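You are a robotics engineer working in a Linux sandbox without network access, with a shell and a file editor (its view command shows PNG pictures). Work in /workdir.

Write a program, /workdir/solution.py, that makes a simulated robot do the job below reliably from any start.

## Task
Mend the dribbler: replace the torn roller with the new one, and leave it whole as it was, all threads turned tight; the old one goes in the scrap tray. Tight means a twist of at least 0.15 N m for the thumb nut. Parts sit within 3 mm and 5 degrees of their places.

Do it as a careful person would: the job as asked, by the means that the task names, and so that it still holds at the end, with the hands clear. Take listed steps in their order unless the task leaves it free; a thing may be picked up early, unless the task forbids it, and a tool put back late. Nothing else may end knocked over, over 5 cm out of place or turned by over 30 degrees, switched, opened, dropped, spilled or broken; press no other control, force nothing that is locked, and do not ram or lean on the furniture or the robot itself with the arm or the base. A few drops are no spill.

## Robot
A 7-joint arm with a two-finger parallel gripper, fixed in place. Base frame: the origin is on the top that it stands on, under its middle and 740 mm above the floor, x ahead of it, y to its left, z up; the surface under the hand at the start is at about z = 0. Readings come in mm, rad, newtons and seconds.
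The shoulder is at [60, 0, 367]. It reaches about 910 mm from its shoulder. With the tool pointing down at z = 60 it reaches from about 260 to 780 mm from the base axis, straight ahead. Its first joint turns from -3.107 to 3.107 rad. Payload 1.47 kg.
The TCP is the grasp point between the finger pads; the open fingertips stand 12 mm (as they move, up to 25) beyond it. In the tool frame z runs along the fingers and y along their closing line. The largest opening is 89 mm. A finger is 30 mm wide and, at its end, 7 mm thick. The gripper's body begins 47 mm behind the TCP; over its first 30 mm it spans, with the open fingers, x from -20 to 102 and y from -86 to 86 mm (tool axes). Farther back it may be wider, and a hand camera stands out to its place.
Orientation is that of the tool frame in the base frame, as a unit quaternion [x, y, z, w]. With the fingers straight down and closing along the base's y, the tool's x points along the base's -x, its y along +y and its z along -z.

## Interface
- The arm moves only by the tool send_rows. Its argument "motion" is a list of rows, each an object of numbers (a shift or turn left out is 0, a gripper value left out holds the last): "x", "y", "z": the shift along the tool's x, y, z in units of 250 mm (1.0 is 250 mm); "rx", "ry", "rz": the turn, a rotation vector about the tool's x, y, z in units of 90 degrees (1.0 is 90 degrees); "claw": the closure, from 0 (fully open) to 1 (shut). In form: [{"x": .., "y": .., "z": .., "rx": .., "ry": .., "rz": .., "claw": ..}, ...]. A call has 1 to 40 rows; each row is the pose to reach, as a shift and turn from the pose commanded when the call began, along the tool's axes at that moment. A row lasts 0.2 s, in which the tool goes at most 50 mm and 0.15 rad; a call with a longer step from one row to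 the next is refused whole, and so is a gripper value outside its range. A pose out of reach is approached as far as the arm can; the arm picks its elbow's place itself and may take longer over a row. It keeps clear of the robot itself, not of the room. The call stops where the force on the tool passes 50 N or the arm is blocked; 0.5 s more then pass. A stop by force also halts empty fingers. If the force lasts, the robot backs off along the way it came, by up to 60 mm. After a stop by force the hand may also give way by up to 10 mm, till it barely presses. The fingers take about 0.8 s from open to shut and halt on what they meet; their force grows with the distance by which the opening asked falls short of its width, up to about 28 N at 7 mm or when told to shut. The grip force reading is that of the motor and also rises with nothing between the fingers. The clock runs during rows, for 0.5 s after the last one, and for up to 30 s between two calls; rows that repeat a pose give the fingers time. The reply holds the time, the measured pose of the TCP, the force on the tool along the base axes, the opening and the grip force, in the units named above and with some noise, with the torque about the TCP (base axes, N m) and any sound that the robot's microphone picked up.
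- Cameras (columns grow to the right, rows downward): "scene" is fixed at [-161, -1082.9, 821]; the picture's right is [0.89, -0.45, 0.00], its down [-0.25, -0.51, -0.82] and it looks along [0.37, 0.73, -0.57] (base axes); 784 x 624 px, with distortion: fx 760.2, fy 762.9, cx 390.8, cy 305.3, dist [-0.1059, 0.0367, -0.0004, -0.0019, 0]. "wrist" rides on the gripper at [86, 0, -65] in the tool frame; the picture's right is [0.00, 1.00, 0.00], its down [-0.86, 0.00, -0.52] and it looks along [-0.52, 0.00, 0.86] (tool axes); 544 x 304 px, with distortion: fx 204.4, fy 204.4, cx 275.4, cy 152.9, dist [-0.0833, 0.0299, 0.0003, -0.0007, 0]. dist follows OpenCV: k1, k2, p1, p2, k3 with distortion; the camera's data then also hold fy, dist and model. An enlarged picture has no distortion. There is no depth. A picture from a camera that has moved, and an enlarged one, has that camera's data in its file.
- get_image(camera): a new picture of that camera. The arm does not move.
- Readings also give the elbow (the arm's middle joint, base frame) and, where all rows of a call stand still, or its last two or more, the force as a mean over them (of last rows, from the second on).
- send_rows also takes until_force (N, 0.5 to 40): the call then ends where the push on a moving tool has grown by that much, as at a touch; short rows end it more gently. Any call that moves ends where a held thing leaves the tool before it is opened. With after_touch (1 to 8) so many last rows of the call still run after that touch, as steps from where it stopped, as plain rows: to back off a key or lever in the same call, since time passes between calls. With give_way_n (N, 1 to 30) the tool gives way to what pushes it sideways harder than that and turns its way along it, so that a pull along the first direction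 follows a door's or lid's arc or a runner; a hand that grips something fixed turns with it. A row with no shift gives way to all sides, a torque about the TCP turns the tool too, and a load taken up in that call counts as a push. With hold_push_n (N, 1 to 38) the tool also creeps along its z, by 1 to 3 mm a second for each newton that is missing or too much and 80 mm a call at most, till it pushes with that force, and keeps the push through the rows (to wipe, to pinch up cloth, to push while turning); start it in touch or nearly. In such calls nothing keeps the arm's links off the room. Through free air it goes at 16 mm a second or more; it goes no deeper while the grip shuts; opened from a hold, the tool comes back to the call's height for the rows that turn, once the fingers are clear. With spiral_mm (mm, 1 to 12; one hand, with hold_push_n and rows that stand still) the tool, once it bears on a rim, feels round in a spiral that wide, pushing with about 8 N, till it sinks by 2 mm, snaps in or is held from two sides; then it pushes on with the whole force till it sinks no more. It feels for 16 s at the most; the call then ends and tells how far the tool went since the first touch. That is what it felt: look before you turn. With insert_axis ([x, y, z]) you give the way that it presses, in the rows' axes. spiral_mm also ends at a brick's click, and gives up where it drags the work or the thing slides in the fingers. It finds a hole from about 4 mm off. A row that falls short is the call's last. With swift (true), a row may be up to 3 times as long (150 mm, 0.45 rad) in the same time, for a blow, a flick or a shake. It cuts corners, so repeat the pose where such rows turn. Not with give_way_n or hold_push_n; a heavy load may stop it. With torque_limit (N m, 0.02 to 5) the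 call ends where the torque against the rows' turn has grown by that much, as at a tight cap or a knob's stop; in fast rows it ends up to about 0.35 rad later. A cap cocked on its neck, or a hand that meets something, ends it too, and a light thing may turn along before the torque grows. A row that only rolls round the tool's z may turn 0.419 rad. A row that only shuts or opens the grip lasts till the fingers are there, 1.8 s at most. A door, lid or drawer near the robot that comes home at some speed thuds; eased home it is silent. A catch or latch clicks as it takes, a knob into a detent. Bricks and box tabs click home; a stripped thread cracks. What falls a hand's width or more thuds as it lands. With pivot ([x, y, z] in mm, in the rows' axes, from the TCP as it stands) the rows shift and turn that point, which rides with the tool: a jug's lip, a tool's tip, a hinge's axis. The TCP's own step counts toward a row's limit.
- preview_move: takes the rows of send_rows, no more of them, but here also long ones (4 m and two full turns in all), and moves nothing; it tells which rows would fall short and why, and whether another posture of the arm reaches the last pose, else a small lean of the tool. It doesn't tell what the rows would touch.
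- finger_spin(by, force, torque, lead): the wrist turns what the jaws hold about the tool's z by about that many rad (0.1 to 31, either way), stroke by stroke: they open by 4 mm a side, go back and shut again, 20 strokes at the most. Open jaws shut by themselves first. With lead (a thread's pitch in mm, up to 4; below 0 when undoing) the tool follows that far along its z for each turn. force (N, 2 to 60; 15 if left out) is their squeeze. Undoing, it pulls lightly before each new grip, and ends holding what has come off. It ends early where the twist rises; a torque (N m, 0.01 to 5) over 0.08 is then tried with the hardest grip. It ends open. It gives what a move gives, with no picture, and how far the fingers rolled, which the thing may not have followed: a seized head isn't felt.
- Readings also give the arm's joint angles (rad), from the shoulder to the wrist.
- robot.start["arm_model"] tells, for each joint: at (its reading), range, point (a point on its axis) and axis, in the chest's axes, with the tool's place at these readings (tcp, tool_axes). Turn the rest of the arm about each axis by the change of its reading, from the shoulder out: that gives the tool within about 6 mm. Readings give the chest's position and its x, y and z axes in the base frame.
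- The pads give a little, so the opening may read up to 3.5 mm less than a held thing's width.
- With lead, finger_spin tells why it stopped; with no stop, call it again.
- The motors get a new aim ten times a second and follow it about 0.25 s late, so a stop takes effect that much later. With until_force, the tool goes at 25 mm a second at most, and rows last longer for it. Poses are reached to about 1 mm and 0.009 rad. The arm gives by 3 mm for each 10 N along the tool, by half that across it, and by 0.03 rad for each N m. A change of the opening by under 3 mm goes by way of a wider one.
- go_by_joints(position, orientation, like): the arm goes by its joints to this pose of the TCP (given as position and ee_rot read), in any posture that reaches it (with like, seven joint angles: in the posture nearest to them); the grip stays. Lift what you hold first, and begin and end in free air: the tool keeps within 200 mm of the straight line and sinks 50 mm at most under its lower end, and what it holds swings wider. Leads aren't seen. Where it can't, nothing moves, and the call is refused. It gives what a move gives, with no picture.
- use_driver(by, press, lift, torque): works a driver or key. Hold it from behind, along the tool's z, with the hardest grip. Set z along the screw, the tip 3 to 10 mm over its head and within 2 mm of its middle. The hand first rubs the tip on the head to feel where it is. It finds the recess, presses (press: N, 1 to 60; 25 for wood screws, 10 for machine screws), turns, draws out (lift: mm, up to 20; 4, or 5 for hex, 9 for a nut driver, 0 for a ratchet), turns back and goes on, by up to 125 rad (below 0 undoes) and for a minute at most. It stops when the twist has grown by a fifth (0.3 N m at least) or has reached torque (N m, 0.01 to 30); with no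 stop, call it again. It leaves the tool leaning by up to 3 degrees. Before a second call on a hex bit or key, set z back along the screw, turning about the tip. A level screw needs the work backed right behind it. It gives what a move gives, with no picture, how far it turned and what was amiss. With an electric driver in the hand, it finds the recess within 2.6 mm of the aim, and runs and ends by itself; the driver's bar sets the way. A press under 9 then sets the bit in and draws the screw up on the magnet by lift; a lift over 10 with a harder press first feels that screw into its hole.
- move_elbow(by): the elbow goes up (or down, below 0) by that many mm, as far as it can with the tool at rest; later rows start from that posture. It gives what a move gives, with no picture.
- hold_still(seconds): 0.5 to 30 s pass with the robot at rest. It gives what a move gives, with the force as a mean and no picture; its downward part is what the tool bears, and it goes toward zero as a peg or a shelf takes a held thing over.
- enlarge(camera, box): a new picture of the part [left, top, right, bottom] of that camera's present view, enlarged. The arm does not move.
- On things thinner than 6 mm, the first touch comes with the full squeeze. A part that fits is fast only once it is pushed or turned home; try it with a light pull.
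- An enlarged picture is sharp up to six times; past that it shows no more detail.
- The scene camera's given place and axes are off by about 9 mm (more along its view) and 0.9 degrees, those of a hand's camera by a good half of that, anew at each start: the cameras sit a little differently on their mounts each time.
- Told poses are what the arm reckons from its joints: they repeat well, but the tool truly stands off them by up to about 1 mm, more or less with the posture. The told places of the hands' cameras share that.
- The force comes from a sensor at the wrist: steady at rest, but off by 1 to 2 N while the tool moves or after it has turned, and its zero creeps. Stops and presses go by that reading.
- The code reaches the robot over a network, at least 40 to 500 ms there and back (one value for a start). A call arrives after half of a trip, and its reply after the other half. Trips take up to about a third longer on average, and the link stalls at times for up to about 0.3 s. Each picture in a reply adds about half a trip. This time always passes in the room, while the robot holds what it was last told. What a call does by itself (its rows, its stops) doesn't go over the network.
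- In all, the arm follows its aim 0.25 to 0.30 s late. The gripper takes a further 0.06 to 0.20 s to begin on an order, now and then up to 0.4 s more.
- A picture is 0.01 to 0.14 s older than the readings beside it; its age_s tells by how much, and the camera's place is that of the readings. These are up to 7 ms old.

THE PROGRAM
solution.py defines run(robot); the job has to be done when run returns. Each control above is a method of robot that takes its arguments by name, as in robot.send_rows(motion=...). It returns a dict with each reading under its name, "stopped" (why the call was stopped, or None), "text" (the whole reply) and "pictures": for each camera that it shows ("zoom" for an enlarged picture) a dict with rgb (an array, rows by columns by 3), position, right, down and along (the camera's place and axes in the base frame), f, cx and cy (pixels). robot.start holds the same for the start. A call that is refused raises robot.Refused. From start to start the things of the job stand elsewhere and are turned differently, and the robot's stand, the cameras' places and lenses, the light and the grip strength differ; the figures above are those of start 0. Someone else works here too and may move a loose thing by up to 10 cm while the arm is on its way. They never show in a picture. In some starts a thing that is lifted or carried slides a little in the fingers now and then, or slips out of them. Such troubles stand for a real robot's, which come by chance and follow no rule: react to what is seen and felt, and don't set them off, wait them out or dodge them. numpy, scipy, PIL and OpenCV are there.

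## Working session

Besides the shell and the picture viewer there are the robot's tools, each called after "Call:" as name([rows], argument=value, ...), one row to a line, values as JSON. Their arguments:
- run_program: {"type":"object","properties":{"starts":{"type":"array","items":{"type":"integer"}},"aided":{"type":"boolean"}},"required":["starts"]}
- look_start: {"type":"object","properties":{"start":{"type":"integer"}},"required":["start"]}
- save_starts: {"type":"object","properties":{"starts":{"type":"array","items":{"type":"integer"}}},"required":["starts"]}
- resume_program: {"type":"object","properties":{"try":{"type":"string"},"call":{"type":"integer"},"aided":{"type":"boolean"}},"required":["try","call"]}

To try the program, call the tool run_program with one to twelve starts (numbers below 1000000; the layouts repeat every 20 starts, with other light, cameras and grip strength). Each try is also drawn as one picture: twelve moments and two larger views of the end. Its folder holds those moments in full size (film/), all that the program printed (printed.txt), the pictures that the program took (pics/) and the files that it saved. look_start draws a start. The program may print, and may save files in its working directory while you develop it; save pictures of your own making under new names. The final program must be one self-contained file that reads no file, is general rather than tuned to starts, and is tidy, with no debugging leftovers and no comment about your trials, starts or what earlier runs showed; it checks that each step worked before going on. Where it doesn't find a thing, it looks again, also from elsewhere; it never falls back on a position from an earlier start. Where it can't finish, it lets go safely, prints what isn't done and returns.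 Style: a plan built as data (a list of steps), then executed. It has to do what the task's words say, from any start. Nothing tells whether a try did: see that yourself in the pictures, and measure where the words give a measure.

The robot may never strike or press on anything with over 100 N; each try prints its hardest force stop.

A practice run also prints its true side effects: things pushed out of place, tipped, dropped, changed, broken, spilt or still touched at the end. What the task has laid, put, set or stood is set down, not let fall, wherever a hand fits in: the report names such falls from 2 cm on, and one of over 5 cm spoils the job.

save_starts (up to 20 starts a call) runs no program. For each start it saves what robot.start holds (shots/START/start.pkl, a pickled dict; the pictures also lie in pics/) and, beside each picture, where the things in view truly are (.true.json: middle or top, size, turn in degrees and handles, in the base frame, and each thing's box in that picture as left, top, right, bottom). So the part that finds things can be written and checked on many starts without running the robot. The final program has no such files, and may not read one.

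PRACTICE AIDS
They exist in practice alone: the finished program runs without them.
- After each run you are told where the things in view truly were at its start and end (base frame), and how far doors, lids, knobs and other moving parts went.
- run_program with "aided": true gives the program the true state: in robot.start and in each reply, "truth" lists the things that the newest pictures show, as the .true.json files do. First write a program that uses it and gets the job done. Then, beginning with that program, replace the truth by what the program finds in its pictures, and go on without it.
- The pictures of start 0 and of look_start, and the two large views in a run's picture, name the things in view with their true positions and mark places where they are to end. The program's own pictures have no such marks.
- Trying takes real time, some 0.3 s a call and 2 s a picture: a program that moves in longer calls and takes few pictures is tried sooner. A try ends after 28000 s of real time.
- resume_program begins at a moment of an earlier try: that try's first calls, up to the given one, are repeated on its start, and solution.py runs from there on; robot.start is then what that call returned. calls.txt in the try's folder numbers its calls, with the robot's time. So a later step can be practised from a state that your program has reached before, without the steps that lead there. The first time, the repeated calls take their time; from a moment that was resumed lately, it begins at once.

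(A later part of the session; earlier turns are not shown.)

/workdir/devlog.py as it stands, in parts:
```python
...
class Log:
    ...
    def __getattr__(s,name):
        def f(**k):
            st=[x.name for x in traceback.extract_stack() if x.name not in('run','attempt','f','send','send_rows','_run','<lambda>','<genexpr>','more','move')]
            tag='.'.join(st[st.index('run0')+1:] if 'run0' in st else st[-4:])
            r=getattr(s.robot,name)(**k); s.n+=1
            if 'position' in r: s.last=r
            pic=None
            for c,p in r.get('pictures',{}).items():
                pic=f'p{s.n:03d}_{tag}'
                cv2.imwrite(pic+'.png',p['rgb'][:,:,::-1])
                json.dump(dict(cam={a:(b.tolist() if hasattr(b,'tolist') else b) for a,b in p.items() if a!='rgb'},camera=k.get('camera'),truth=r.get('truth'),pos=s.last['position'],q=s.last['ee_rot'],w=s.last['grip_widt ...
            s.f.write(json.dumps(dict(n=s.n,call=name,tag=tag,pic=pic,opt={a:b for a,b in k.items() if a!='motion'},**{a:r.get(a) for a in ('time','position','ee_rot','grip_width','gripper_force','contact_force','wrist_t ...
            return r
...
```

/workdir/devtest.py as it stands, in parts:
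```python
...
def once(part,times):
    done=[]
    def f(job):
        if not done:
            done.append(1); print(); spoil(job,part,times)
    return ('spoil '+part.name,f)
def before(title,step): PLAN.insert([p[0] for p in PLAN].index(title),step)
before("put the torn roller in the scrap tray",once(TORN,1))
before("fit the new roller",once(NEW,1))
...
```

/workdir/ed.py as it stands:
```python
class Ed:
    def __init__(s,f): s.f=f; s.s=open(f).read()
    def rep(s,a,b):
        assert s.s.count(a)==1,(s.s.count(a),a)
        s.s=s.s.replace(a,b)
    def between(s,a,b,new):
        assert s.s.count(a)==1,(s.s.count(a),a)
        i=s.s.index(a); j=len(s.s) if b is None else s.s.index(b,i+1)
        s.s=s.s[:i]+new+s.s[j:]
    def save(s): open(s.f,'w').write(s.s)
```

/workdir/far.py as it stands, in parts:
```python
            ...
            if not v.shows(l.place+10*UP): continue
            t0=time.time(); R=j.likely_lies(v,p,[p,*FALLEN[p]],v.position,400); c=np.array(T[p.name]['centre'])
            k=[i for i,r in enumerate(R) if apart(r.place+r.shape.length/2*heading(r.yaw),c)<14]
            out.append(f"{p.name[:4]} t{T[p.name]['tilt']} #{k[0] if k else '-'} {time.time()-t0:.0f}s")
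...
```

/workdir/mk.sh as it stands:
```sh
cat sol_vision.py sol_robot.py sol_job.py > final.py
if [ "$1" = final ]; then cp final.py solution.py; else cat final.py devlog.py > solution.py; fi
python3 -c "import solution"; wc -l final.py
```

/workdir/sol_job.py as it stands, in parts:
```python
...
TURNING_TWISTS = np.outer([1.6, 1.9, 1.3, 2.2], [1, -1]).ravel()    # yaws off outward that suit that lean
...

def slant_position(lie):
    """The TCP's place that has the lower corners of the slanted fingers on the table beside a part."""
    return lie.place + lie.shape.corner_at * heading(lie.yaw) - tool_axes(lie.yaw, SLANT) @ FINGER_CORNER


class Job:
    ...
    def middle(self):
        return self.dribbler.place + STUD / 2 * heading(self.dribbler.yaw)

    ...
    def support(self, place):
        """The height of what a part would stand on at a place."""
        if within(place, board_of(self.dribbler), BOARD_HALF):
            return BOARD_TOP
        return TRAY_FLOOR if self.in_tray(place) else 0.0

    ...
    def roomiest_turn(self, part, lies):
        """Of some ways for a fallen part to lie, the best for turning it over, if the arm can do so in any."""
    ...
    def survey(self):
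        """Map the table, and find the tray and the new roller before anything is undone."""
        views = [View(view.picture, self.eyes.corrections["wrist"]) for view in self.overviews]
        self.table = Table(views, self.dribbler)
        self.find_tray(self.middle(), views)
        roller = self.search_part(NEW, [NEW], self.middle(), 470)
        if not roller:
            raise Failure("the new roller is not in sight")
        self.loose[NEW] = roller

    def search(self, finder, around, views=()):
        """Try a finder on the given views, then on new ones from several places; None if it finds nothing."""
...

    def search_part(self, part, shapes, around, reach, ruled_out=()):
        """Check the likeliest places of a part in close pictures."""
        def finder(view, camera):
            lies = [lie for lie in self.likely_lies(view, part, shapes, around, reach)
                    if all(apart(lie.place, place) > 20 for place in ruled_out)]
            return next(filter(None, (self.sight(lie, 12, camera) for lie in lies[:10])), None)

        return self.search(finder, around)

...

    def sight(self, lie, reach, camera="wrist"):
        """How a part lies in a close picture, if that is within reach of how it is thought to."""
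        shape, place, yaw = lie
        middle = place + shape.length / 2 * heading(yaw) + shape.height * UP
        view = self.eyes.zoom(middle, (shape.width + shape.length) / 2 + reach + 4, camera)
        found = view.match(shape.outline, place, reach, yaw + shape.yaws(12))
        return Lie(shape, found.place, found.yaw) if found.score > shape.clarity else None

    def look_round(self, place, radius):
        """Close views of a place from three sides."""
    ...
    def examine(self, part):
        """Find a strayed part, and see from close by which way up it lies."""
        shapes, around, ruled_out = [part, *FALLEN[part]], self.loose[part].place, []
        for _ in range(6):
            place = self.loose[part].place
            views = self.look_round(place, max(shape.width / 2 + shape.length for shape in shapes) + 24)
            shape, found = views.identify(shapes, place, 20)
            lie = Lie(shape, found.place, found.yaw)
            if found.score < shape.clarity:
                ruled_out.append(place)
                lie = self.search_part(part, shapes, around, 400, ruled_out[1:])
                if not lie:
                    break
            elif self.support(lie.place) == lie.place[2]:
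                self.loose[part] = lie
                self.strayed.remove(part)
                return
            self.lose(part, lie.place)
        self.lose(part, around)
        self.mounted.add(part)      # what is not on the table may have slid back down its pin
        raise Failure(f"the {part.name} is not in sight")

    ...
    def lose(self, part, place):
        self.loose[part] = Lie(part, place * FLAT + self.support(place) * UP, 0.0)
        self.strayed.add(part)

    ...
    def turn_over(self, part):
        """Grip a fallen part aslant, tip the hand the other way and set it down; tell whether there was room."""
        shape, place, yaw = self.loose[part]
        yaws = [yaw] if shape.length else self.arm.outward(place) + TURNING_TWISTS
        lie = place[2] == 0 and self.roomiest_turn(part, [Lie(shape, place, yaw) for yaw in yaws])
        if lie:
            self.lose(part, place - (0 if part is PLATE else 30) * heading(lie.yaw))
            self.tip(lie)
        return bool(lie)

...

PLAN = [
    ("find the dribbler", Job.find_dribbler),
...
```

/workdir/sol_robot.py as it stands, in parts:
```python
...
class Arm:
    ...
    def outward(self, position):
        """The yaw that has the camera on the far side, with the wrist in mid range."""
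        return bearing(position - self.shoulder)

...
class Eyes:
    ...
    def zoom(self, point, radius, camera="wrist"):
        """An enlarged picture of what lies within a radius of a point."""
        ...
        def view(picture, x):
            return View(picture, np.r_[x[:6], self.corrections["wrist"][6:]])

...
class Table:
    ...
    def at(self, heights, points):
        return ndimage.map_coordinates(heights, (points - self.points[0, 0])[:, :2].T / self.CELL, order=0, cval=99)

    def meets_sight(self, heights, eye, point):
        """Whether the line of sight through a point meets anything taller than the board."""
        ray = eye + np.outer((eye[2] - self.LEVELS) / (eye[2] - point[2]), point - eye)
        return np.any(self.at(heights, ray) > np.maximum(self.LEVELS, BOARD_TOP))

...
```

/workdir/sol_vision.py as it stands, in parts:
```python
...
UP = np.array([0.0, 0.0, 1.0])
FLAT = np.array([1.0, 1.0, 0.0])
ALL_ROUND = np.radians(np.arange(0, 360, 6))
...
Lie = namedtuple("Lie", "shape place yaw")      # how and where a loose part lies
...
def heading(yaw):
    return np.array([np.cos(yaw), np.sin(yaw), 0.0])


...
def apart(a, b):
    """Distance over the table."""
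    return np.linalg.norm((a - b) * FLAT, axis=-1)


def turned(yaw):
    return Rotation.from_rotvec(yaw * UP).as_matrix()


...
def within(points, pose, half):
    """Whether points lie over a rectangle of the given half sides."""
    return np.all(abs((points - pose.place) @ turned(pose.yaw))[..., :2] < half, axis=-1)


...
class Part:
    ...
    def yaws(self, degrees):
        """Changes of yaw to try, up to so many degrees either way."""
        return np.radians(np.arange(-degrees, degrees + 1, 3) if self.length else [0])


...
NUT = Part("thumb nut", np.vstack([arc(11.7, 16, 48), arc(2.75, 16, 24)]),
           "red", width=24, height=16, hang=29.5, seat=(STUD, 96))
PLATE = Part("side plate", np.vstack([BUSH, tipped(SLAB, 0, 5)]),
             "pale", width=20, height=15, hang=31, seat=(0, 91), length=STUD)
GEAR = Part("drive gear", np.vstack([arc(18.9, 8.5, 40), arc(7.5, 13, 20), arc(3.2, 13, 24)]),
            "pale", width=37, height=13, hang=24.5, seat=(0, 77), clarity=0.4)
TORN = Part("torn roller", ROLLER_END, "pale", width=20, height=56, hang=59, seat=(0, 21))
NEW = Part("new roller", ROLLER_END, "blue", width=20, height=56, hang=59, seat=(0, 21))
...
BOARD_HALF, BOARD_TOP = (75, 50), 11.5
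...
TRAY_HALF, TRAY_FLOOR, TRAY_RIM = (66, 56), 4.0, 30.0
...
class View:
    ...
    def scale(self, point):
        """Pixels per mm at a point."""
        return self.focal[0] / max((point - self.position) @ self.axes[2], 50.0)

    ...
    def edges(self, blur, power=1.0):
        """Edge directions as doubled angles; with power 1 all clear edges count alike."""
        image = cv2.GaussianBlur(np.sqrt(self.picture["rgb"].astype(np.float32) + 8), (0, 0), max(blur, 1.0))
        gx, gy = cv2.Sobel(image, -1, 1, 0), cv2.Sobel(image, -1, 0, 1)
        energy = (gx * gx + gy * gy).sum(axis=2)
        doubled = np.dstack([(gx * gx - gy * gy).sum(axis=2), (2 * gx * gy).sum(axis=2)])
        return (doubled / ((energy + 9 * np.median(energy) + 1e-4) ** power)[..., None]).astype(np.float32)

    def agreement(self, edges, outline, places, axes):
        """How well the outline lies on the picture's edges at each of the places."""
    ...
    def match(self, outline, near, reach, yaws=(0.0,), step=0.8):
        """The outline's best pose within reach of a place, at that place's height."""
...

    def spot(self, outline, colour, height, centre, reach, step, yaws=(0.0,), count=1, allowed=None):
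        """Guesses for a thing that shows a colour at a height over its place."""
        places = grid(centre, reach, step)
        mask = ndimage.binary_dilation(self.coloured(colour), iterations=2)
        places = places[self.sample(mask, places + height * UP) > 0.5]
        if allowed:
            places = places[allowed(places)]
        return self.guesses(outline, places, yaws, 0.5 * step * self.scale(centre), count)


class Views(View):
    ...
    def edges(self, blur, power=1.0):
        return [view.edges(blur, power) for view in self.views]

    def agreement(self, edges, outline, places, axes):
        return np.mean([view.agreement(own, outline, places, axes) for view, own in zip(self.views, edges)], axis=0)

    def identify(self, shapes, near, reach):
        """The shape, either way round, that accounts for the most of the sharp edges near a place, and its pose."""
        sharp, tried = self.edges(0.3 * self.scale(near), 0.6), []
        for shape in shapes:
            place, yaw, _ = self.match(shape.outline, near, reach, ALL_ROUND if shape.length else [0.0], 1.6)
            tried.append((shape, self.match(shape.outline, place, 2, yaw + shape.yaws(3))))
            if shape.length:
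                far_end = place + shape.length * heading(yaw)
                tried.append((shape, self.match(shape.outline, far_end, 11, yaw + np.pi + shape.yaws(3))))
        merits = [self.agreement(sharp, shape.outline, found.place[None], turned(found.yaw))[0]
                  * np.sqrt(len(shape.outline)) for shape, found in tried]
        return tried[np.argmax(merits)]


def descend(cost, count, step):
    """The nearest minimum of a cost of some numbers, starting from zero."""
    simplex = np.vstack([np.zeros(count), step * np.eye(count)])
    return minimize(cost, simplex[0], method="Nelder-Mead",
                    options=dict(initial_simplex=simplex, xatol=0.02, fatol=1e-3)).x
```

View /workdir/m.png

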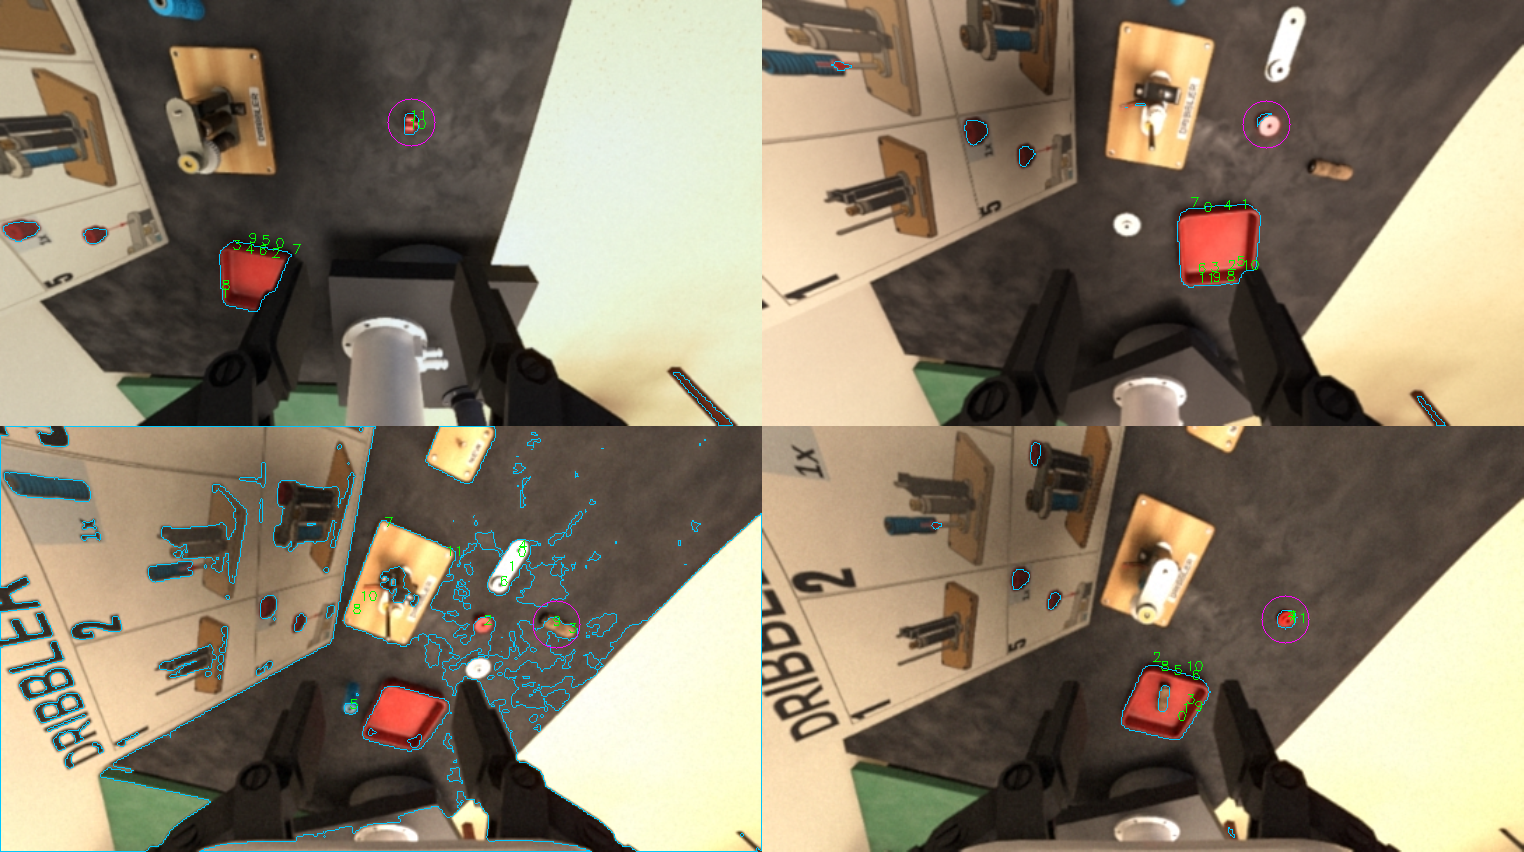

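```bash
cd /workdir; cat > e10.py <<'EOF'
from ed import Ed
e=Ed('sol_vision.py')
e.between("    def identify(","def descend(","")
e.s=e.s.replace('''axis=0)

def descend(''','''axis=0)


def descend(''')
e.rep('''    def spot(self''','''    def identify(self, shapes, near, reach):
        """How a part lies near a place, if it does: the shape that accounts for the most of the sharp edges."""
        sharp, tried = self.edges(0.3 * self.scale(near), 0.6), []
        for shape in shapes:
            place, yaw, _ = self.match(shape.outline, near, reach, ALL_ROUND if shape.length else [0.0], 1.6)
            tried.append((shape, self.match(shape.outline, place, 2, yaw + shape.yaws(3))))
            if shape.length:
                far_end = place + shape.length * heading(yaw)
                tried.append((shape, self.match(shape.outline, far_end, 11, yaw + np.pi + shape.yaws(3))))
        merits = [self.agreement(sharp, shape.outline, found.place[None], turned(found.yaw))[0]
                  * np.sqrt(len(shape.outline)) for shape, found in tried]
        shape, found = tried[np.argmax(merits)]
        return Lie(shape, found.place, found.yaw) if found.score > shape.clarity else None

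    def spot(self''')
e.save()
e=Ed('sol_job.py')
e.between("    def search_part(","    def sight(",'''    def search_part(self, part, shapes, around, ruled_out=()):
        """Check the likeliest places of a part in close pictures."""
        def finder(view, camera):
            for place in self.likely_places(view, part, shapes, around)[:8]:
                close = self.eyes.zoom(place + part.height / 2 * UP, extent(shapes) + 16, camera)
                lie = close.identify(shapes, place, 16)
                if lie and all(apart(lie.place, other) > 20 for other in ruled_out):
                    return lie
            return None

        return self.search(finder, around)

    def likely_places(self, view, part, shapes, around):
        """Guesses from a wide view, the best first. One that may be a known thing counts for less."""
        heights, ranked, places = self.heights(part), [], []
        for shape in shapes:
            for guess in view.spot(shape.outline[::2], shape.colour, shape.height, around * FLAT, 470, 2.5,
                                   ALL_ROUND[::2] if shape.length else [0.0], 16,
                                   lambda spots: self.table.at(heights, spots) < 25):
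                top = guess.place + shape.height * UP
                for level in (BOARD_TOP, TRAY_FLOOR, 0.0):
                    place = guess.place + (top - view.position) * level / (top - view.position)[2]
                    if self.support(place) == level:
                        break
                doubt = (self.table.meets_sight(heights, view.position, top) + (level > 0) / 2
                         + within(place, self.tray, np.add(TRAY_HALF, 20)) / 2)
                ranked.append((guess.score - 0.4 * doubt, place))
        for _, place in sorted(ranked, key=lambda pair: -pair[0]):
            if all(apart(place, other) > 14 for other in places):
                places.append(place)
        return places

''')
e.rep("self.search_part(NEW, [NEW], self.middle(), 470)","self.search_part(NEW, [NEW], self.middle())")
e.between("            views = self.look_round(place, max","            elif self.support(lie",'''            lie = self.look_round(place, extent(shapes) + 24).identify(shapes, place, 20)
            if not lie:
                ruled_out.append(place)
                lie = self.search_part(part, shapes, around, ruled_out[1:])
                if not lie:
                    break
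''')
e.rep('''def slant_position(''','''def extent(shapes):
    """How far any of some shapes runs from its place."""
    return max(max(shape.width / 2 + shape.length, shape.height / 2) for shape in shapes)


def slant_position(''')
e.rep('''        yaws = [yaw] if shape.length else self.arm.outward(place) + TURNING_TWISTS
        lie = place[2] == 0 and self.roomiest_turn(part, [Lie(shape, place, yaw) for yaw in yaws])
''','''        yaws = [yaw] if shape.length else self.arm.outward(place) + TURNING_TWISTS
        lies = [Lie(shape, place, yaw) for yaw in yaws]
        if part is NEW:     # its ends are alike
            lies.append(Lie(shape, place + 20 * heading(yaw), yaw + np.pi))
        lie = place[2] == 0 and self.roomiest_turn(part, lies)
''')
e.rep('''            self.lose(part, place - (0 if part is PLATE else 30) * heading(lie.yaw))''','''            self.lose(part, lie.place - (0 if part is PLATE else 30) * heading(lie.yaw))''')
e.save()
EOF
python3 e10.py; sh mk.sh; sed -i 's/R=j.likely_lies(v,p,\[p,\*FALLEN\[p\]\],v.position,400)/R=j.likely_places(v,p,[p,*FALLEN[p]],v.position)/; s/if apart(r.place+r.shape.length\/2\*heading(r.yaw),c)<14/if apart(r,c)<(36 if p is PLATE else 22)/' far.py; timeout 560 python3 far.py 'runs/023*' 'runs/020*' 'runs/022_start7'
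```

```text
1353 final.py
020_start0 p142 thum t90 #2 1s; new  t0 #0 0s
020_start0 p170 thum t180 #0 1s; new  t0 #0 0s
022_start7 p225 thum t180 #0 1s; new  t0 #1 0s
023_start12 p167 thum t0 #0 1s; side t0 #0 17s; driv t0 #0 4s; torn t90 #0 6s
023_start12 p211 thum t0 #10 1s; side t0 #0 16s; driv t0 #0 4s; torn t90 #0 6s
023_start12 p262 thum t0 #10 1s; side t0 #0 16s; driv t0 #0 4s; torn t90 #0 6s
023_start27 p168 thum t0 #0 1s; side t0 #0 16s; driv t0 #0 4s; torn t90 #0 5s; new  t0 #1 0s
023_start27 p222 thum t0 #0 1s; side t0 #0 17s; driv t0 #0 4s; torn t90 #0 6s; new  t0 #1 0s
023_start27 p294 thum t0 #0 1s; side t0 #0 17s; driv t0 #0 4s; torn t90 #0 6s; new  t0 #0 0s
023_start27 p731 thum t180 #0 1s; torn t90 #- 6s
023_start4 p167 thum t0 #0 1s; side t0 #0 23s; driv t0 #0 6s; torn t90 #0 8s; new  t0 #0 0s
023_start4 p204 thum t0 #0 1s; side t0 #0 25s; driv t0 #0 6s; torn t90 #0 8s; new  t0 #0 0s
023_start4 p243 thum t0 #0 1s; side t0 #0 24s; driv t0 #0 7s; torn t90 #0 8s; new  t0 #0 0s
```

```bash
cd /workdir; cat > e11.py <<'EOF'
from ed import Ed
e=Ed('sol_job.py')
e.rep("[0.0], 16,\n","[0.0], 30,\n")
e.between("PLAN = [",None,'''# The steps after a vital one depend on it.
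Step = namedtuple("Step", "title action parts vital", defaults=((), True))

PLAN = [
    Step("find the dribbler", Job.find_dribbler),
    Step("measure the dribbler", Job.measure_dribbler),
    Step("find the tray and the new roller", Job.survey),
    Step("unscrew the thumb nut", Job.unscrew),
    Step("lay the thumb nut aside", Job.park, [NUT]),
    Step("lay the side plate aside", Job.park, [PLATE]),
    Step("lay the drive gear aside", Job.park, [GEAR]),
    Step("take the torn roller off", Job.take, [TORN]),
    Step("put the torn roller in the scrap tray", Job.scrap, [TORN], vital=False),
    Step("fit the new roller", Job.fit, [NEW]),
    Step("fit the drive gear", Job.fit, [GEAR]),
    Step("fit the side plate", Job.fit, [PLATE]),
    Step("start the thumb nut on its thread", Job.start_nut),
    Step("run the thumb nut down", Job.run_down_nut),
    Step("tighten the thumb nut", Job.tighten_nut),
    Step("check the dribbler with the hand clear", Job.inspect),
]
TRIES = 6


def attempt(robot, title, action, *arguments):
    """Run an action and tell whether it worked."""
    try:
        action(*arguments)
    except (Failure, robot.Refused) as trouble:
        print(f"{title}: {trouble}")
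        return False
    return True


def carry_out(robot, job, step):
    """Try a step until it works. If it never does, end with the hand empty and clear."""
    for _ in range(TRIES):
        if attempt(robot, step.title, step.action, job, *step.parts):
            return True
        any(attempt(robot, "draw back", job.recover) for _ in range(2))
    any(attempt(robot, "set down what is held", job.put_away) for _ in range(TRIES))
    attempt(robot, "let go", job.withdraw)
    return False


def run(robot):
    job, undone = Job(robot), []
    for index, step in enumerate(PLAN):
        if not carry_out(robot, job, step):
            undone += PLAN[index:] if step.vital else [step]
            if step.vital:
                break
    if undone:
        print("Not done: " + "; ".join(step.title for step in undone))
    else:
        print("The dribbler is mended and the torn roller is in the scrap tray.")
''')
e.save()
e=Ed('devlog.py')
e.rep("'run','attempt',","'run','attempt','carry_out',")
e.save()
e=Ed('devtest.py')
e.rep("return ('spoil '+part.name,f)","return Step('spoil '+part.name,f)")
e.rep('before("put the torn roller in the scrap tray"','before("put the torn roller in the scrap tray"')
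e.save()
EOF
python3 e11.py; sh mk.sh; cp sol_*.py bak/new/ 2>/dev/null || (mkdir -p bak/new; cp sol_*.py bak/new/)
```

```text
1366 final.py
```

Call:
run_program(starts=[219,232,238,403,405,406,408,411], aided=true)

```text
start 219: the program ran to its end; ended at 413 s after 279 calls; force stops 0; side effects: none; picture: runs/024_start219/film.png
truly, at the start (base frame, mm): new roller middle [432.0, 123.0, 28.0], turned -147.0 degrees; drive gear middle [491.0, 251.0, 84.0], turned -135.0 degrees; side plate middle [474.0, 234.0, 98.0], turned -135.0 degrees; thumb nut middle [457.0, 217.0, 104.0], turned -135.0 degrees; torn roller middle [491.0, 251.0, 49.0], turned -135.0 degrees; scrap tray top [602.0, 379.0, 4.0], turned -172.0 degrees; leaflet middle [645.0, 105.0, 133.0], turned -128.0 degrees
truly, at the end (base frame, mm): new roller middle [492.0, 251.0, 49.0], turned -26.0 degrees; drive gear middle [492.0, 251.0, 84.0], turned -135.0 degrees; side plate middle [475.0, 234.0, 98.0], turned -135.0 degrees; thumb nut middle [457.0, 217.0, 104.0], turned 49.0 degrees; torn roller middle [584.0, 367.0, 32.0], turned -145.0 degrees; scrap tray top [603.0, 380.0, 4.0], turned -172.0 degrees; leaflet middle [645.0, 105.0, 133.0], turned -128.0 degrees; scrap tray middle [603.0, 380.0, 15.0], turned -172.0 degrees
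The dribbler is mended and the torn roller is in the scrap tray.
t 412.6 calls 279

start 232: the program ran to its end; ended at 404 s after 281 calls; force stops 0; side effects: none; picture: runs/024_start232/film.png
truly, at the start (base frame, mm): new roller middle [515.0, -347.0, 28.0], turned -136.0 degrees; drive gear middle [421.0, -251.0, 84.0], turned -45.0 degrees; side plate middle [438.0, -268.0, 98.0], turned -45.0 degrees; thumb nut middle [455.0, -285.0, 104.0], turned -45.0 degrees; torn roller middle [421.0, -251.0, 49.0], turned -45.0 degrees; scrap tray top [218.0, -231.0, 4.0], turned -29.0 degrees; scrap tray middle [218.0, -231.0, 15.0], turned -29.0 degrees; leaflet middle [636.0, -185.0, 133.0], turned -40.0 degrees
truly, at the end (base frame, mm): new roller middle [421.0, -251.0, 49.0], turned -144.0 degrees; drive gear middle [421.0, -251.0, 84.0], turned -45.0 degrees; side plate middle [438.0, -268.0, 98.0], turned -45.0 degrees; thumb nut middle [455.0, -285.0, 104.0], turned 129.0 degrees; torn roller middle [218.0, -230.0, 32.0], turned -54.0 degrees; scrap tray top [218.0, -231.0, 4.0], turned -29.0 degrees; leaflet middle [636.0, -185.0, 133.0], turned -40.0 degrees; scrap tray middle [218.0, -231.0, 15.0], turned -29.0 degrees
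The dribbler is mended and the torn roller is in the scrap tray.
t 404.1 calls 281

start 238: the program ran to its end; ended at 476 s after 319 calls; force stops 0; side effects: none; picture: runs/024_start238/film.png
truly, at the start (base frame, mm): new roller middle [341.0, -194.0, 28.0], turned 87.0 degrees; drive gear middle [385.0, -74.0, 84.0], turned -45.0 degrees; side plate middle [402.0, -91.0, 98.0], turned -45.0 degrees; thumb nut middle [419.0, -108.0, 104.0], turned -45.0 degrees; torn roller middle [385.0, -74.0, 49.0], turned -45.0 degrees; scrap tray top [216.0, 81.0, 4.0], turned -61.0 degrees; leaflet middle [517.0, 131.0, 133.0], turned -32.0 degrees
truly, at the end (base frame, mm): new roller middle [385.0, -74.0, 49.0], turned 73.0 degrees; drive gear middle [386.0, -74.0, 84.0], turned -29.0 degrees; side plate middle [403.0, -91.0, 98.0], turned -45.0 degrees; thumb nut middle [419.0, -108.0, 104.0], turned 122.0 degrees; torn roller middle [322.0, -282.0, 28.0], turned -41.0 degrees; scrap tray top [217.0, 82.0, 4.0], turned -61.0 degrees; leaflet middle [517.0, 131.0, 133.0], turned -32.0 degrees; scrap tray middle [217.0, 82.0, 15.0], turned -61.0 degrees
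put the torn roller in the scrap tray: the torn roller did not come to rest at the expected height
put the torn roller in the scrap tray: the torn roller did not come to rest at the expected height
put the torn roller in the scrap tray: the torn roller did not come to rest at the expected height
put the torn roller in the scrap tray: the torn roller did not come to rest at the expected height
put the torn roller in the scrap tray: the torn roller did not come to rest at the expected height
put the torn roller in the scrap tray: the torn roller did not come to rest at the expected height
Not done: put the torn roller in the scrap tray
t 475.9 calls 319

start 403: the program ran to its end; ended at 468 s after 305 calls; force stops 0; side effects: none; picture: runs/024_start403/film.png
truly, at the start (base frame, mm): new roller middle [422.0, -195.0, 28.0], turned 142.0 degrees; drive gear middle [421.0, -39.0, 84.0], turned -45.0 degrees; side plate middle [438.0, -56.0, 98.0], turned -45.0 degrees; thumb nut middle [455.0, -73.0, 104.0], turned -45.0 degrees; torn roller middle [421.0, -39.0, 49.0], turned -45.0 degrees; scrap tray top [291.0, 121.0, 4.0], turned -82.0 degrees; leaflet middle [586.0, 158.0, 133.0], turned -47.0 degrees; scrap tray middle [291.0, 121.0, 15.0], turned -82.0 degrees
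truly, at the end (base frame, mm): new roller middle [421.0, -39.0, 49.0], turned 126.0 degrees; drive gear middle [421.0, -39.0, 84.0], turned -19.0 degrees; side plate middle [438.0, -56.0, 98.0], turned -45.0 degrees; thumb nut middle [455.0, -73.0, 104.0], turned -178.0 degrees; torn roller middle [308.0, 129.0, 32.0], turned 20.0 degrees; scrap tray top [291.0, 121.0, 4.0], turned -82.0 degrees; leaflet middle [586.0, 158.0, 133.0], turned -47.0 degrees; scrap tray middle [291.0, 121.0, 15.0], turned -82.0 degrees
lay the thumb nut aside: the part slipped out of the fingers
The dribbler is mended and the torn roller is in the scrap tray.
t 467.7 calls 305

start 405: the program ran to its end; ended at 444 s after 285 calls; force stops 0; side effects: none; picture: runs/024_start405/film.png
truly, at the start (base frame, mm): new roller middle [431.0, -187.0, 28.0], turned -14.0 degrees; drive gear middle [527.0, -145.0, 84.0], turned -45.0 degrees; side plate middle [544.0, -162.0, 98.0], turned -45.0 degrees; thumb nut middle [561.0, -179.0, 104.0], turned -45.0 degrees; torn roller middle [527.0, -145.0, 49.0], turned -45.0 degrees; scrap tray top [409.0, 35.0, 4.0], turned -72.0 degrees; leaflet middle [719.0, 71.0, 133.0], turned -51.0 degrees; scrap tray middle [409.0, 35.0, 15.0], turned -72.0 degrees
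truly, at the end (base frame, mm): new roller middle [527.0, -144.0, 49.0], turned 2.0 degrees; drive gear middle [527.0, -145.0, 84.0], turned -45.0 degrees; side plate middle [544.0, -162.0, 98.0], turned -45.0 degrees; thumb nut middle [561.0, -179.0, 104.0], turned 141.0 degrees; torn roller middle [410.0, 36.0, 32.0], turned 5.0 degrees; scrap tray top [409.0, 35.0, 4.0], turned -72.0 degrees; leaflet middle [719.0, 71.0, 133.0], turned -51.0 degrees; scrap tray middle [409.0, 35.0, 15.0], turned -72.0 degrees
The dribbler is mended and the torn roller is in the scrap tray.
t 444.4 calls 285

start 406: the program ran to its end; ended at 607 s after 355 calls; force stops 0; side effects: none; picture: runs/024_start406/film.png
truly, at the start (base frame, mm): new roller middle [539.0, -274.0, 28.0], turned 95.0 degrees; drive gear middle [491.0, -109.0, 84.0], turned -45.0 degrees; side plate middle [508.0, -126.0, 98.0], turned -45.0 degrees; thumb nut middle [525.0, -143.0, 104.0], turned -45.0 degrees; torn roller middle [491.0, -109.0, 49.0], turned -45.0 degrees; scrap tray top [349.0, 39.0, 4.0], turned -61.0 degrees; leaflet middle [698.0, 42.0, 133.0], turned -49.0 degrees; scrap tray middle [349.0, 39.0, 15.0], turned -61.0 degrees
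truly, at the end (base frame, mm): new roller middle [491.0, -109.0, 49.0], turned 79.0 degrees; drive gear middle [492.0, -109.0, 84.0], turned -37.0 degrees; side plate middle [509.0, -126.0, 98.0], turned -45.0 degrees; thumb nut middle [525.0, -143.0, 104.0], turned 128.0 degrees; torn roller middle [353.0, 43.0, 32.0], turned 15.0 degrees; scrap tray top [349.0, 39.0, 4.0], turned -61.0 degrees; leaflet middle [698.0, 42.0, 133.0], turned -49.0 degrees; scrap tray middle [349.0, 39.0, 15.0], turned -61.0 degrees
tighten the thumb nut: the twist on the nut does not rise far enough
tighten the thumb nut: the twist on the nut does not rise far enough
tighten the thumb nut: the twist on the nut does not rise far enough
tighten the thumb nut: the twist on the nut does not rise far enough
tighten the thumb nut: the twist on the nut does not rise far enough
tighten the thumb nut: the twist on the nut does not rise far enough
Not done: tighten the thumb nut; check the dribbler with the hand clear
t 606.6 calls 355

start 408: the program ran to its end; ended at 413 s after 282 calls; force stops 0; side effects: none; picture: runs/024_start408/film.png
truly, at the start (base frame, mm): new roller middle [194.0, -470.0, 28.0], turned -135.0 degrees; drive gear middle [170.0, -325.0, 84.0], turned -90.0 degrees; side plate middle [170.0, -349.0, 98.0], turned -90.0 degrees; thumb nut middle [170.0, -373.0, 104.0], turned -90.0 degrees; torn roller middle [170.0, -325.0, 49.0], turned -90.0 degrees; scrap tray top [176.0, -166.0, 4.0], turned -79.0 degrees
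truly, at the end (base frame, mm): new roller middle [170.0, -325.0, 49.0], turned -150.0 degrees; drive gear middle [170.0, -325.0, 84.0], turned -94.0 degrees; side plate middle [170.0, -349.0, 98.0], turned -90.0 degrees; thumb nut middle [170.0, -373.0, 104.0], turned 87.0 degrees; torn roller middle [195.0, -195.0, 32.0], turned -53.0 degrees; scrap tray top [176.0, -166.0, 4.0], turned -79.0 degrees; scrap tray middle [176.0, -166.0, 15.0], turned -79.0 degrees; leaflet middle [451.0, -329.0, 133.0], turned -103.0 degrees
The dribbler is mended and the torn roller is in the scrap tray.
t 412.7 calls 282

start 411: the program ran to its end; ended at 407 s after 285 calls; force stops 0; side effects: none; picture: runs/024_start411/film.png
truly, at the start (base frame, mm): new roller middle [550.0, -344.0, 28.0], turned -107.0 degrees; drive gear middle [492.0, -180.0, 84.0], turned -45.0 degrees; side plate middle [508.0, -197.0, 98.0], turned -45.0 degrees; thumb nut middle [525.0, -214.0, 104.0], turned -45.0 degrees; torn roller middle [492.0, -180.0, 49.0], turned -45.0 degrees; scrap tray top [339.0, -146.0, 4.0], turned -49.0 degrees; scrap tray middle [339.0, -146.0, 15.0], turned -49.0 degrees
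truly, at the end (base frame, mm): new roller middle [491.0, -180.0, 49.0], turned -118.0 degrees; drive gear middle [492.0, -180.0, 84.0], turned -36.0 degrees; side plate middle [509.0, -197.0, 98.0], turned -45.0 degrees; thumb nut middle [525.0, -214.0, 104.0], turned 127.0 degrees; torn roller middle [340.0, -146.0, 32.0], turned -27.0 degrees; scrap tray top [339.0, -146.0, 4.0], turned -49.0 degrees; scrap tray middle [339.0, -146.0, 15.0], turned -49.0 degrees; leaflet middle [651.0, 58.0, 133.0], turned -58.0 degrees
The dribbler is mended and the torn roller is in the scrap tray.
t 407.1 calls 285
```

```bash
cd /workdir; ls; ls runs | tail -20; wc -l sol_*.py; cat mk.sh
```

```text
__pycache__
ana.py
bak
cls.py
devlog.py
devtest.py
devtest_cycle.py
e1.py
e10.py
e11.py
e2.py
e3.py
e4.py
e5.py
e6.py
e7.py
e8.py
e9.py
ed.py
elb.py
far.py
final.py
fix.pkl
gather.py
ik.py
joints.py
leaf.py
leaf2.py
leaf3.py
lib0.py
m.png
mapchk.py
mk.sh
mont.py
moved.py
nutturn.py
pics
room.py
runs
shots
show.py
shp.py
slides.py
slips.py
sol_job.py
sol_robot.py
sol_vision.py
solution.py
start0
t1.py
t2.py
t3.py
t4.py
t5.py
t6.py
t7.py
t8.py
t9.py
tab.py
vis0.py
vis1.py
017_start238
018_start0
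019_start300
019_start301
019_start302
020_start0
021_start2
022_start22
022_start7
023_start12
023_start27
023_start4
024_start219
024_start232
024_start238
024_start403
024_start405
024_start406
024_start408
024_start411
  736 sol_job.py
  309 sol_robot.py
  321 sol_vision.py
 1366 total
cat sol_vision.py sol_robot.py sol_job.py > final.py
if [ "$1" = final ]; then cp final.py solution.py; else cat final.py devlog.py > solution.py; fi
python3 -c "import solution"; wc -l final.py
```

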